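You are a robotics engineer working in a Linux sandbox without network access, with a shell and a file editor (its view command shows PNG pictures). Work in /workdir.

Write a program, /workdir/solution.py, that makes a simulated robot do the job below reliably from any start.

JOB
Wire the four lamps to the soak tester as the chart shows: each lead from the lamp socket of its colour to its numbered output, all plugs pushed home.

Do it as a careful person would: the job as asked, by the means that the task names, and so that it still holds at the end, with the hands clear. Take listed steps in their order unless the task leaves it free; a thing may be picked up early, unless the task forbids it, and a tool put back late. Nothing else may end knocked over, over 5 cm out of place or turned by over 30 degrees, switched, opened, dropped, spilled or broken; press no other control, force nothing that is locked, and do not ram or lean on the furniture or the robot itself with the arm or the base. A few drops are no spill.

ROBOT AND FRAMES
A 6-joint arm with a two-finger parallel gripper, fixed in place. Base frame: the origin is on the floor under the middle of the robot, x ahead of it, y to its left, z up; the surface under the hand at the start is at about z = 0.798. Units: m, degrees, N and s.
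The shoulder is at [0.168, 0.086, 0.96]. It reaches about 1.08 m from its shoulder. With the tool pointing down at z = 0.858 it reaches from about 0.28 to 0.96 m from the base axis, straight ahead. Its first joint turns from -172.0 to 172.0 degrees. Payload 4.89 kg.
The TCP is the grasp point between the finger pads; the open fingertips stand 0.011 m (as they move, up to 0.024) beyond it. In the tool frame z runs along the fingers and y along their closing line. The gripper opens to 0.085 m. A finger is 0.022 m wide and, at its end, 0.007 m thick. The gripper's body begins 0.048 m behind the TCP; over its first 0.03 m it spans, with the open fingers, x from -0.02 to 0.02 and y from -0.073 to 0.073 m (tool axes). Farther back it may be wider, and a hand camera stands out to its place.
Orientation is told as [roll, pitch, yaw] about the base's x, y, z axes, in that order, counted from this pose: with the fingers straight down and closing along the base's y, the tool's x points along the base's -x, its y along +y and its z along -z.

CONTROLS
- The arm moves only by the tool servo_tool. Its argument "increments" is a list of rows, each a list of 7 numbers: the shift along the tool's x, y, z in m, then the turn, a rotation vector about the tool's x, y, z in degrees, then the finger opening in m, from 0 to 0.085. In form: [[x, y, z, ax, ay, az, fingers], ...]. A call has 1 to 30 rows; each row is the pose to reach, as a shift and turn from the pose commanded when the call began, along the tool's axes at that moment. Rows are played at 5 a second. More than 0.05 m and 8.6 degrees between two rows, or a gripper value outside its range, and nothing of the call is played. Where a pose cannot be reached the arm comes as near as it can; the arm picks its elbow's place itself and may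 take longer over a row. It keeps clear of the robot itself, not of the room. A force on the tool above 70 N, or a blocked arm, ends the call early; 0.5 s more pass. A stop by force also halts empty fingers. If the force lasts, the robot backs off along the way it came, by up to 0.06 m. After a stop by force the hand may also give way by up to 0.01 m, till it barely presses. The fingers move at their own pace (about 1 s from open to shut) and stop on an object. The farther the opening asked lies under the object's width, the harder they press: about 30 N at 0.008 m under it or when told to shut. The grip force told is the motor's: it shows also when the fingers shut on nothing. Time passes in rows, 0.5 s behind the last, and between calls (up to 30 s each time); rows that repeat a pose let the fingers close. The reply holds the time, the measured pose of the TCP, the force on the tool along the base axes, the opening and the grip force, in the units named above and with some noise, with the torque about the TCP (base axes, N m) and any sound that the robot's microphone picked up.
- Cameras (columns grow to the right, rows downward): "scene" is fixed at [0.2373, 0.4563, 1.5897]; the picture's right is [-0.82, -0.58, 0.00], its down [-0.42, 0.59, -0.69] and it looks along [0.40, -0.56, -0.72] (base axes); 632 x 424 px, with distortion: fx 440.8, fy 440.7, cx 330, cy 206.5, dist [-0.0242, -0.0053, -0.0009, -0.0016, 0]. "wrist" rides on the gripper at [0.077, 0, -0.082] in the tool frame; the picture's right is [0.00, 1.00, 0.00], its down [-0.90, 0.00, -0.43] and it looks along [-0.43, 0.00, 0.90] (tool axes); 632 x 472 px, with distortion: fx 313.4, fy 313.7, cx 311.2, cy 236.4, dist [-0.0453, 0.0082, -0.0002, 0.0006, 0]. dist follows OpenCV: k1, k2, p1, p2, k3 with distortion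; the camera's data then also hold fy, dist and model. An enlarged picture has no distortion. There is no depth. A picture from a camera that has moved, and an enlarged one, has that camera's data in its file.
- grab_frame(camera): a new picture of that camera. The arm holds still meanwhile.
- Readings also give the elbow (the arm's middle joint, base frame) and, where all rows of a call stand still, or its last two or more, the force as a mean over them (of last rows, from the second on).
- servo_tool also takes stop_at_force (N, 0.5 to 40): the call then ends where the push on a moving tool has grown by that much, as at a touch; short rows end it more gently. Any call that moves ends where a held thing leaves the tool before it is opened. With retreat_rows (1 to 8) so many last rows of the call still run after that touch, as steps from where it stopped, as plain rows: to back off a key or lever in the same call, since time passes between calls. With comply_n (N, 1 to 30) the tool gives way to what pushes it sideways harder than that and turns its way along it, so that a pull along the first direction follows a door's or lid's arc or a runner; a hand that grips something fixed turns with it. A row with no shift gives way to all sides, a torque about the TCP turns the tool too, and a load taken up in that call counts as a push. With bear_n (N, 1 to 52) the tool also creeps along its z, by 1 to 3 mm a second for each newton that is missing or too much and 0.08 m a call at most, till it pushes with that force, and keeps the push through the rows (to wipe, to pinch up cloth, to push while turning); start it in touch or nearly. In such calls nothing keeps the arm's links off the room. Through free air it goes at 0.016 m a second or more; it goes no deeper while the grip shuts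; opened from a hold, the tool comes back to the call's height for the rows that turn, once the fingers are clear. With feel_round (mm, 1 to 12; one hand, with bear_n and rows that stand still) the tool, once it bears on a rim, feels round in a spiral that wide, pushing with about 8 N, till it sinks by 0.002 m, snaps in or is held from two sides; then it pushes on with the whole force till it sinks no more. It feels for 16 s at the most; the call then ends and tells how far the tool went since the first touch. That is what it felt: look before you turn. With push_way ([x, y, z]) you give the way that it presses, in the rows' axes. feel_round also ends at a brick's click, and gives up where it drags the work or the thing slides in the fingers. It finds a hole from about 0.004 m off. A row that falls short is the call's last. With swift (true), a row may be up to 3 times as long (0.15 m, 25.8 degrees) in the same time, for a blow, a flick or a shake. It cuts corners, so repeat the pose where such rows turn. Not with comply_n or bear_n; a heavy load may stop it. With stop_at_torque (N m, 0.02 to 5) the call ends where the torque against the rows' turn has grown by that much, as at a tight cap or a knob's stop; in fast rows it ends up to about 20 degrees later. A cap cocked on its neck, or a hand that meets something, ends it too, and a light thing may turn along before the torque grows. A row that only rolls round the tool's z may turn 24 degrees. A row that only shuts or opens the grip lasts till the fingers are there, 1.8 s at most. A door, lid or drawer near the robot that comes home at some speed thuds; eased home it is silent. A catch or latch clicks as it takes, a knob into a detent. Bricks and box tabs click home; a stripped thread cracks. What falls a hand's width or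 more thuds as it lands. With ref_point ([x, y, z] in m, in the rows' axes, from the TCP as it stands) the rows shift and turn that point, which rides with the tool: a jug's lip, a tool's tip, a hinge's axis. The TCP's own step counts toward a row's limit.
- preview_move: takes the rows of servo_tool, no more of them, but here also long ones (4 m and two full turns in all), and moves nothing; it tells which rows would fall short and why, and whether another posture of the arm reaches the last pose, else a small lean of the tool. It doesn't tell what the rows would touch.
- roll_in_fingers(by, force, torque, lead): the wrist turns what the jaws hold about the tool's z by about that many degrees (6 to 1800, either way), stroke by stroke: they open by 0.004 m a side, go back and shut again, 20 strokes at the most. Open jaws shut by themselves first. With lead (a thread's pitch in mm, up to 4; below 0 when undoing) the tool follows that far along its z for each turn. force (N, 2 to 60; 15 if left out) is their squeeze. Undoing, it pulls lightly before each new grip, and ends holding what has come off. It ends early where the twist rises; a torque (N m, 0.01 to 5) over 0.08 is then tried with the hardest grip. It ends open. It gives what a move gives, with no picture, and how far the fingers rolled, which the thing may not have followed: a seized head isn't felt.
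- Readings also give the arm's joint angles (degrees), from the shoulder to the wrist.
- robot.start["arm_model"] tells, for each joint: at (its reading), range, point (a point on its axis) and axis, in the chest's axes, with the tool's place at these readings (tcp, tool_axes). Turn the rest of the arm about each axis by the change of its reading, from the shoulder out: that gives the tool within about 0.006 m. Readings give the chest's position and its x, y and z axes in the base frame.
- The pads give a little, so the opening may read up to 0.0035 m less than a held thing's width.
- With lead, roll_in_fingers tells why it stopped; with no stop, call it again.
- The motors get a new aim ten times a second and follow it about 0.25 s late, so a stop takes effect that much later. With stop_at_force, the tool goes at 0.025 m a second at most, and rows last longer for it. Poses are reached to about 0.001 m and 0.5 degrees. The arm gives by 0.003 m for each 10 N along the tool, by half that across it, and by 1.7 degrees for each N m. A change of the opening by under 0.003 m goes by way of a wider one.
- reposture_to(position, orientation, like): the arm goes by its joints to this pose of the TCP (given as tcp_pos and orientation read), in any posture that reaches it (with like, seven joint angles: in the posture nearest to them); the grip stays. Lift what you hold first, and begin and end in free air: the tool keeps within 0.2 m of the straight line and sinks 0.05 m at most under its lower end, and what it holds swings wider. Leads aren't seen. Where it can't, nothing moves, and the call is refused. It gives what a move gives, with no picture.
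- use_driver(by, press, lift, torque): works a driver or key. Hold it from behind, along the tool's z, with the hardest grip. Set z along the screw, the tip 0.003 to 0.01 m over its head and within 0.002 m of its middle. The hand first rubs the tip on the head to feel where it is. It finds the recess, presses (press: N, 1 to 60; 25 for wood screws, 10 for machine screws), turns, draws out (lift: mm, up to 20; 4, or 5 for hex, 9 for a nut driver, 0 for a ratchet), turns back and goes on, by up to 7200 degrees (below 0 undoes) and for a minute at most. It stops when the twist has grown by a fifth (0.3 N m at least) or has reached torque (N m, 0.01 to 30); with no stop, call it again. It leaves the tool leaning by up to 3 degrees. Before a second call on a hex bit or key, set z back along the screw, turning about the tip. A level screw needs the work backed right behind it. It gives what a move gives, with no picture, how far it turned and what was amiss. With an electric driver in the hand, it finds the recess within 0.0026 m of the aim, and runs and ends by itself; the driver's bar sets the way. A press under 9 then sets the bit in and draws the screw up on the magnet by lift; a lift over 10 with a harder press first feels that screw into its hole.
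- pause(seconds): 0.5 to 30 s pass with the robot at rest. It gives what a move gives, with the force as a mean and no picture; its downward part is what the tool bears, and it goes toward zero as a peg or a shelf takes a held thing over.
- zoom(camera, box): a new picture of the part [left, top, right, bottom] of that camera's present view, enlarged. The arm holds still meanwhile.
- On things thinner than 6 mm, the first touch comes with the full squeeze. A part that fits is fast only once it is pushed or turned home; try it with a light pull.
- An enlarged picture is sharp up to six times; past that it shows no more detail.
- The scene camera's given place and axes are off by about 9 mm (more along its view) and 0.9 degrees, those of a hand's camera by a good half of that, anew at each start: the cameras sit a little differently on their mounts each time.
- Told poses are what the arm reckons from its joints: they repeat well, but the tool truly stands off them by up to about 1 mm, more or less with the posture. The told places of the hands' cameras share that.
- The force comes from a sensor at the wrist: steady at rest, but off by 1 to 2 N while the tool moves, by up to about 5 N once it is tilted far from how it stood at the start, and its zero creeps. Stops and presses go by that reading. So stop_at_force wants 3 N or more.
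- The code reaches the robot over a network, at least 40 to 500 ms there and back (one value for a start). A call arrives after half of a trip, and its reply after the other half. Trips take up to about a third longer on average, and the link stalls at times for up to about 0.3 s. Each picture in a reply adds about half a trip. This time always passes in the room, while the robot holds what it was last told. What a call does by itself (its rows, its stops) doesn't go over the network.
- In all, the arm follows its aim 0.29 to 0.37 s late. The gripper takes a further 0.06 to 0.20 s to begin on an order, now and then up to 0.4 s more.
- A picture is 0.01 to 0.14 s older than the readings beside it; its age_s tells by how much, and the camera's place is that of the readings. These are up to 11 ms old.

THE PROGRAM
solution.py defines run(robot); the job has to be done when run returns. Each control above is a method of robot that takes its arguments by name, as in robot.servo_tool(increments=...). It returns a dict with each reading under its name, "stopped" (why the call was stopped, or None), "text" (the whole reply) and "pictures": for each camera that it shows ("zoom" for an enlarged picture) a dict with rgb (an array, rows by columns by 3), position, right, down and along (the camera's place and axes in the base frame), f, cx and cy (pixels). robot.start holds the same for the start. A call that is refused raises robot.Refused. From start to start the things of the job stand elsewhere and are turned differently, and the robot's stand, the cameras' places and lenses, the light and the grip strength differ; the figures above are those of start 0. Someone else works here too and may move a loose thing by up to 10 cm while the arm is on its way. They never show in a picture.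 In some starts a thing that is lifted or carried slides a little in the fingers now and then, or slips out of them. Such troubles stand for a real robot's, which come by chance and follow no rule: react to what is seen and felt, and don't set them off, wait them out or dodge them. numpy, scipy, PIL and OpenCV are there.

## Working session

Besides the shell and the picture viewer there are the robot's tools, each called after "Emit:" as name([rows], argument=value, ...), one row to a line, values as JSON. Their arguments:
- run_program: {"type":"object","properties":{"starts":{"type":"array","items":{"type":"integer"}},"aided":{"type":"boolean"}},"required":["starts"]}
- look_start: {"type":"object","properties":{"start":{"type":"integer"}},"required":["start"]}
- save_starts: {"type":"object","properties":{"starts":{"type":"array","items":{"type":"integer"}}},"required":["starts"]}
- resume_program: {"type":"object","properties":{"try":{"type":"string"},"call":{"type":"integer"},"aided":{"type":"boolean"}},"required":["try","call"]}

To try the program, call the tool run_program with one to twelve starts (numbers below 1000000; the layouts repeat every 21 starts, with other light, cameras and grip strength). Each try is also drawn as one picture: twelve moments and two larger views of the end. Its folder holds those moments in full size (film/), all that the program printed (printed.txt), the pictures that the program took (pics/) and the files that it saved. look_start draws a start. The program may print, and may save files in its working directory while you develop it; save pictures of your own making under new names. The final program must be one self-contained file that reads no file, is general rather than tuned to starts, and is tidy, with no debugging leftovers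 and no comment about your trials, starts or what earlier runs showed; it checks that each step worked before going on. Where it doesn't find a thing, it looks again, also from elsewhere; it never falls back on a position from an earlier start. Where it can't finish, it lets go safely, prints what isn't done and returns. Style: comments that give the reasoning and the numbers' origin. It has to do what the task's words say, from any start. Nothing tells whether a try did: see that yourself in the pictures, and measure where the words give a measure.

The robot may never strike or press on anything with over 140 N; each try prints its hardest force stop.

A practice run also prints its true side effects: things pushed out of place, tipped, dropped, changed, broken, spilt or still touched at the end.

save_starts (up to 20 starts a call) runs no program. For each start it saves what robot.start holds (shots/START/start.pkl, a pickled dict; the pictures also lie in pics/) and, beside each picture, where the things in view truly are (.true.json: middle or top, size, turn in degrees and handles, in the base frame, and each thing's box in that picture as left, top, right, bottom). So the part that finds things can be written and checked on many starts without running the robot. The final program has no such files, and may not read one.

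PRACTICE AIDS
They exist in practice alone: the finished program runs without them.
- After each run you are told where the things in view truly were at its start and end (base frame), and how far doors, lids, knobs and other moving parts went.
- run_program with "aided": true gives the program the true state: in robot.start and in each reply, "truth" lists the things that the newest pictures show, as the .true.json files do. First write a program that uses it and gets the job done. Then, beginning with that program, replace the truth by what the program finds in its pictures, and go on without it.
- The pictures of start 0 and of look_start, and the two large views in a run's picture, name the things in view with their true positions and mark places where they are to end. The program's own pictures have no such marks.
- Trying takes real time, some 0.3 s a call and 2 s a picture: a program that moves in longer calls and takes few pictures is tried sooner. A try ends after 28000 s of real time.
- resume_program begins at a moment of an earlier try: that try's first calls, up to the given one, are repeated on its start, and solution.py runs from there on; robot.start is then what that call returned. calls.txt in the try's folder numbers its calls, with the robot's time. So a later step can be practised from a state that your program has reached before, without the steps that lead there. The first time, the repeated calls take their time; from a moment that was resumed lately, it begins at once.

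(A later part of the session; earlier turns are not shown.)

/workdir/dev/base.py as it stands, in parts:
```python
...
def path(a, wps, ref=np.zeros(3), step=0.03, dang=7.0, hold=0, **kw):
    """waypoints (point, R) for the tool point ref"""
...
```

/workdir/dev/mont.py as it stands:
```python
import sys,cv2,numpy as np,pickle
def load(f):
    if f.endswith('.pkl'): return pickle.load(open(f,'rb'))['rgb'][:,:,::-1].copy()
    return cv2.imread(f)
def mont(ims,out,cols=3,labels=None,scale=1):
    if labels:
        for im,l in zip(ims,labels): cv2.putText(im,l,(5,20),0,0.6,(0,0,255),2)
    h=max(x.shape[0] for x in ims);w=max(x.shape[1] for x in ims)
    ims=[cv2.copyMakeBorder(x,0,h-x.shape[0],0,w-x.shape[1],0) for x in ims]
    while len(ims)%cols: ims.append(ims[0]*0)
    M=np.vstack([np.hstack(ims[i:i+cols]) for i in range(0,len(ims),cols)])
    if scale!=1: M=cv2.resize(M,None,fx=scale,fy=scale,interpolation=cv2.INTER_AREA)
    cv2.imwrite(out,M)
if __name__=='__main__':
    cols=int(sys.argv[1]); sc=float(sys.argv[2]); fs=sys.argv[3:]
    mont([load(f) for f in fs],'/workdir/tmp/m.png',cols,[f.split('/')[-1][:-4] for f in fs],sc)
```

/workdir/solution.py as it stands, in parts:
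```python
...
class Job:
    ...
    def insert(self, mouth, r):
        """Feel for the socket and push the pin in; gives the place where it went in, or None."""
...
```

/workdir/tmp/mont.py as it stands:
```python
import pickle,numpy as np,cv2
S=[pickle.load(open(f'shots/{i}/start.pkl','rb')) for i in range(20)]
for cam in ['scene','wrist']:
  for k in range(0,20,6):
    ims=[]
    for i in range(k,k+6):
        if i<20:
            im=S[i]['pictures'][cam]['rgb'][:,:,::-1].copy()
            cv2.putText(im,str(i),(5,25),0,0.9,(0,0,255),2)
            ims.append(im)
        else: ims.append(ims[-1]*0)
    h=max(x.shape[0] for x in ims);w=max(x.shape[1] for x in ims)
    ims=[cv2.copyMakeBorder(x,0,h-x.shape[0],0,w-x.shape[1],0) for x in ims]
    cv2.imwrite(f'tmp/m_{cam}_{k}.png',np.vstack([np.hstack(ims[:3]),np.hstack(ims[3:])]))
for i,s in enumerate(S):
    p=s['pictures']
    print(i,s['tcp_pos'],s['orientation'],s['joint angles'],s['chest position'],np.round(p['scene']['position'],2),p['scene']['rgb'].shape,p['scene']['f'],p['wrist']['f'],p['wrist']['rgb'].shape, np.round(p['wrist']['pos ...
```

View /workdir/tmp/m.png

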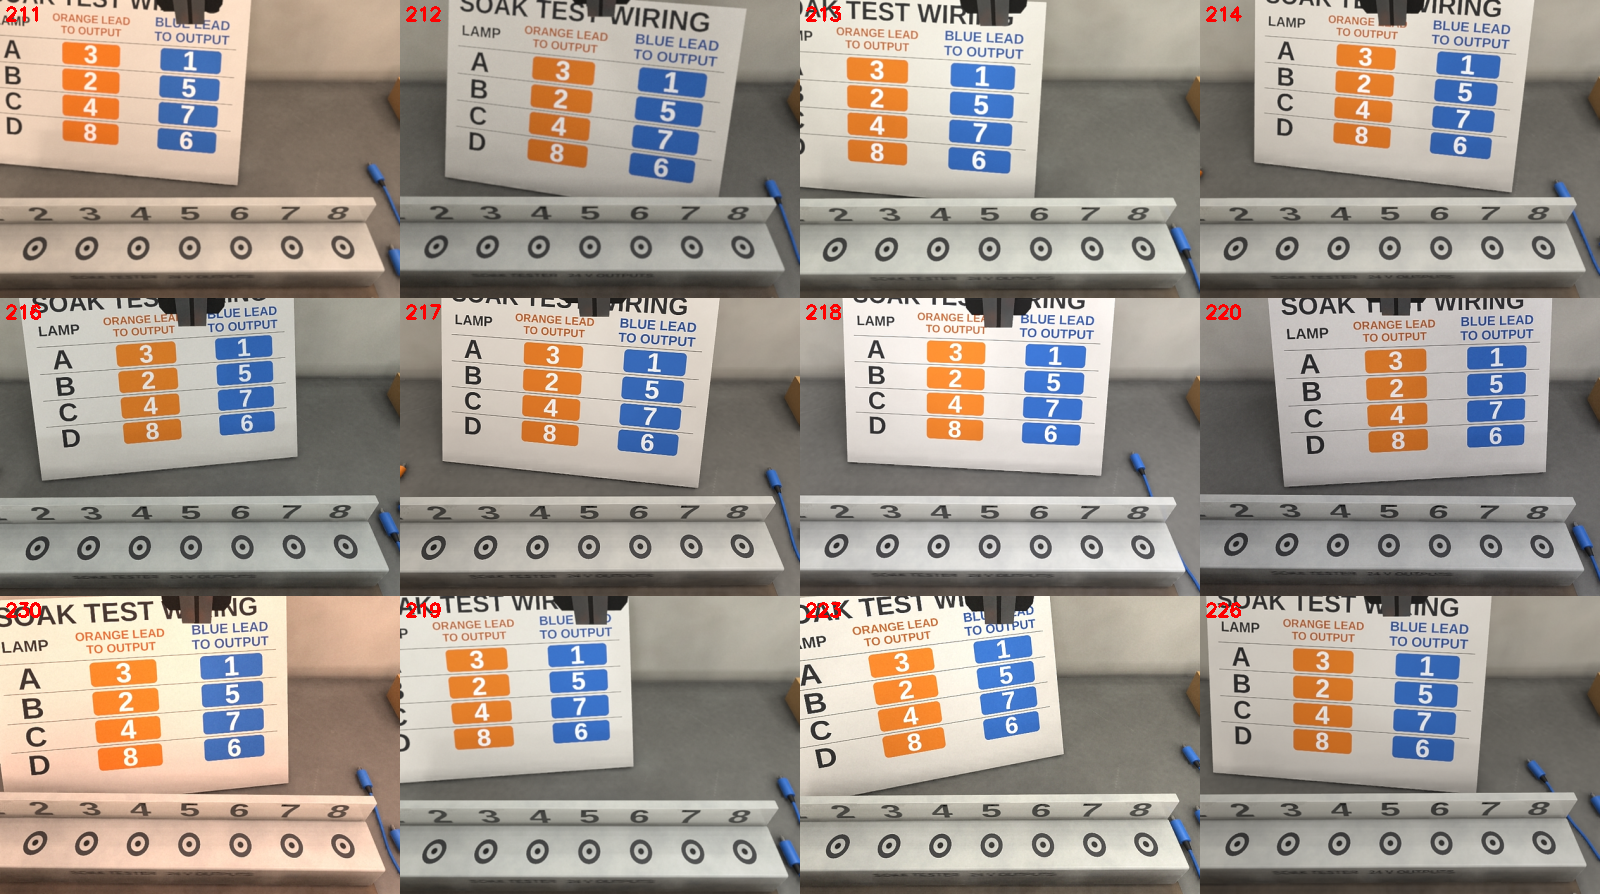

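View /workdir/tmp/m2.png

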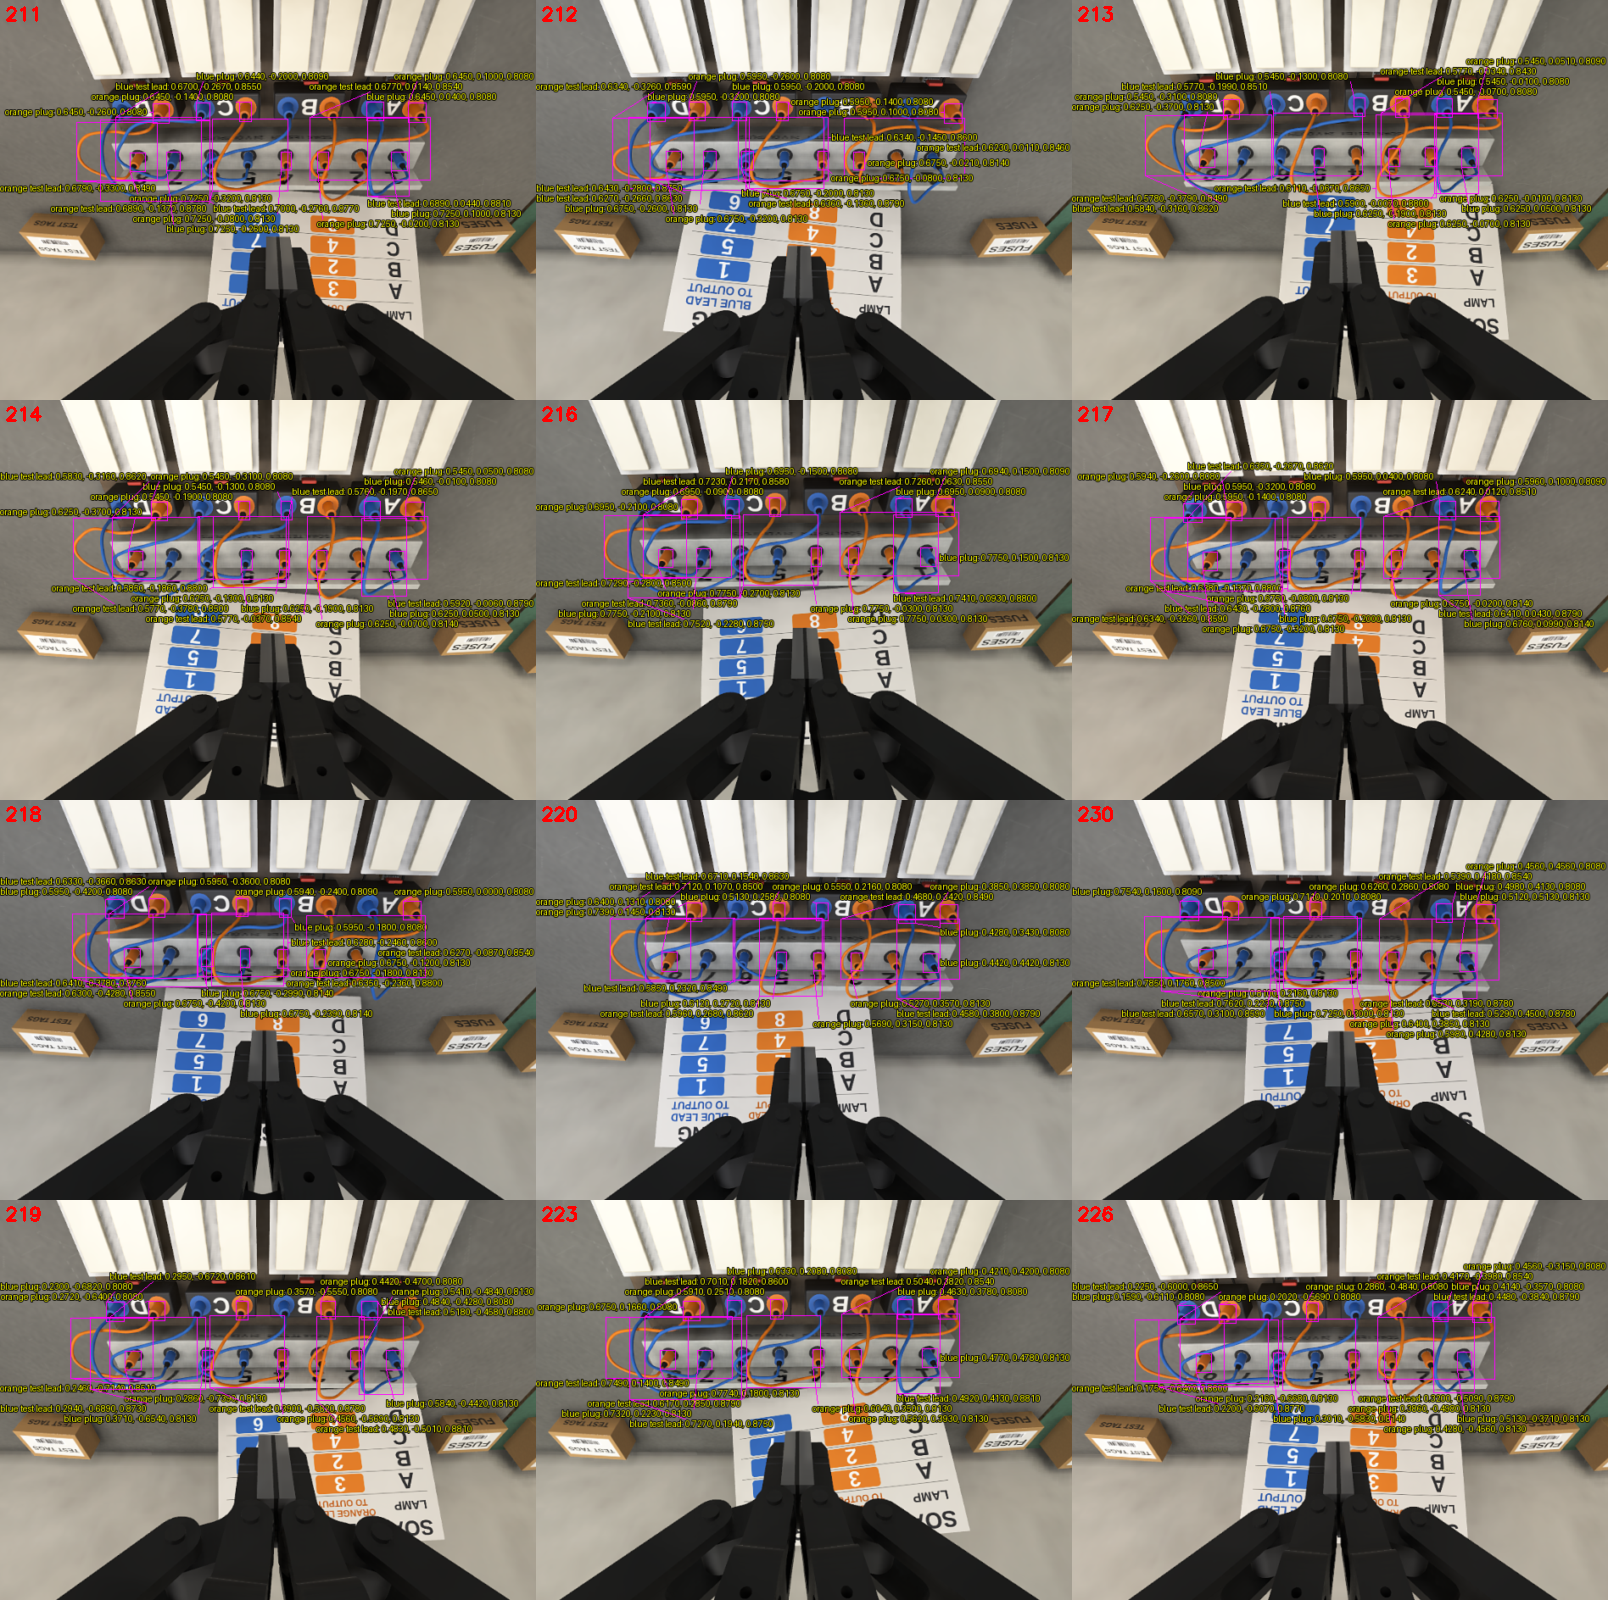

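```bash
cd /workdir && python3 - <<'E'
import sys,cv2,glob
sys.path.insert(0,'/workdir/dev')
from mont import mont
items=[(213,387),(213,390),(213,400),(213,403),(226,174),(226,178),(226,180),(226,197),(226,199),(226,212),(216,377),(216,383)]
mont([cv2.imread(glob.glob(f'runs/043_start{s}/pics/{n:03d}_*.png')[0]) for s,n in items],'tmp/m.png',4,[f'{s}:{n}' for s,n in items],0.6)
E
awk '$1>=148 && $1<=190' runs/043_start226/calls.txt | tr '\n' ';'; echo; grep -n "DEV\|log(\|open(\|pickle\|truth" solution.py | head; python3 dev/lint.py; wc -l solution.py
```

```text
148 289.9 s servo_tool;149 290.0 s zoom;150 291.9 s servo_tool;151 292.1 s zoom;152 293.6 s servo_tool;153 295.4 s servo_tool;154 296.8 s servo_tool;155 298.6 s servo_tool;156 300.2 s servo_tool;157 302.0 s servo_tool;158 303.4 s servo_tool;159 305.3 s servo_tool;160 306.9 s servo_tool;161 308.9 s servo_tool;162 311.1 s servo_tool;163 311.2 s preview_move;164 312.4 s servo_tool;165 314.2 s servo_tool;166 314.4 s zoom;167 315.9 s servo_tool;168 316.1 s zoom;169 317.6 s servo_tool;170 319.4 s servo_tool;171 320.8 s servo_tool;172 322.6 s servo_tool;173 324.2 s servo_tool;174 326.3 s servo_tool;175 328.1 s servo_tool;176 328.2 s preview_move;177 329.9 s servo_tool;178 330.1 s preview_move;179 333.3 s servo_tool;180 333.4 s zoom;181 333.7 s preview_move;182 337.9 s servo_tool;183 338.1 s zoom;184 338.5 s preview_move;185 343.1 s servo_tool;186 343.3 s zoom;187 344.8 s servo_tool;188 347.0 s servo_tool;189 348.4 s servo_tool;190 348.6 s preview_move;
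507:    return -0.4 * np.log(view.sample("grey", points) + 10)
1906 solution.py
```

View /workdir/tmp/m.png

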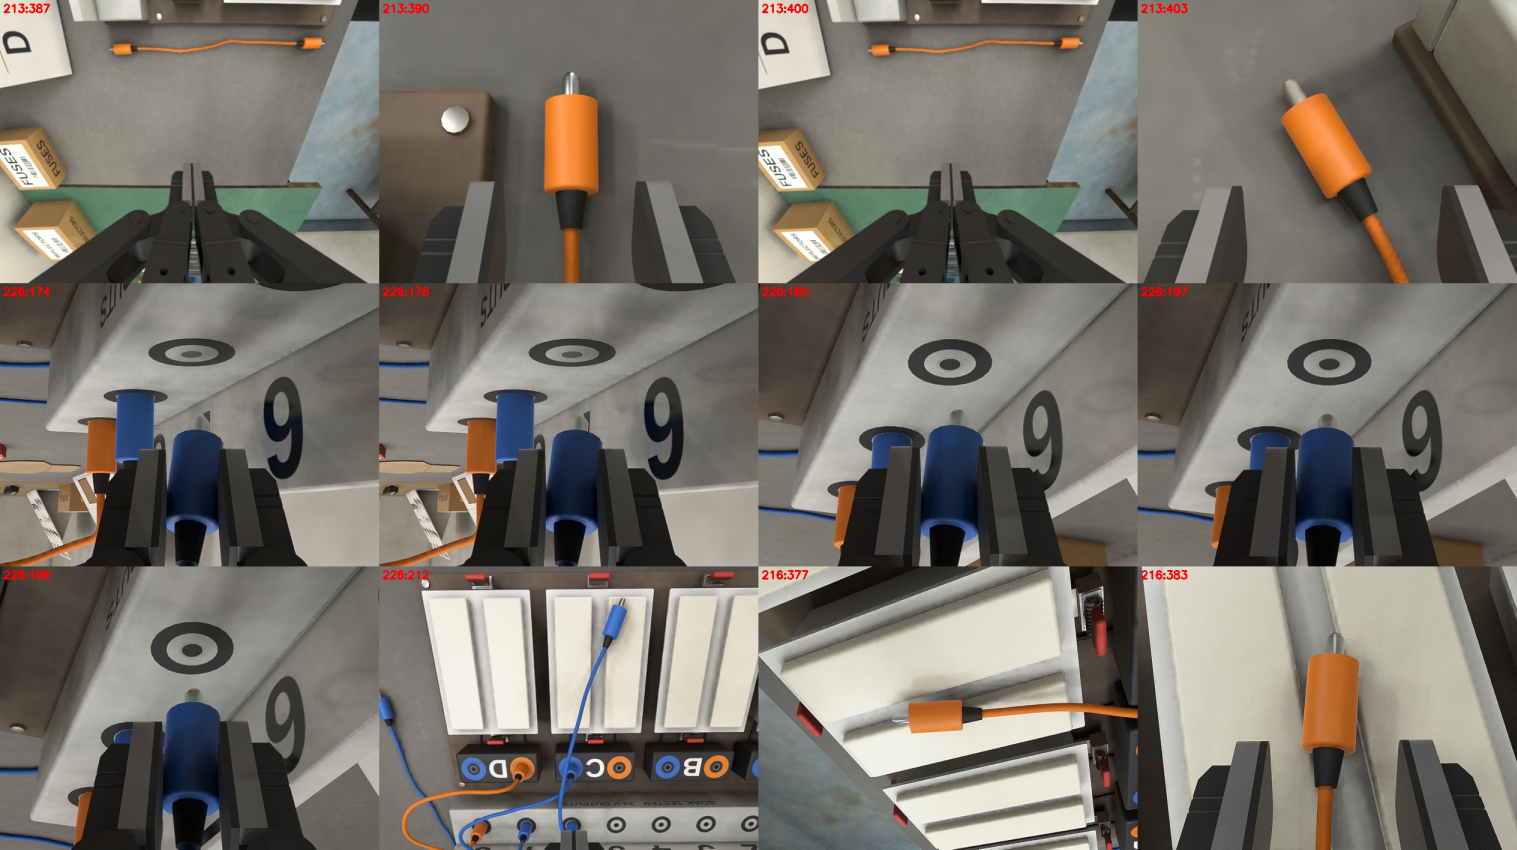

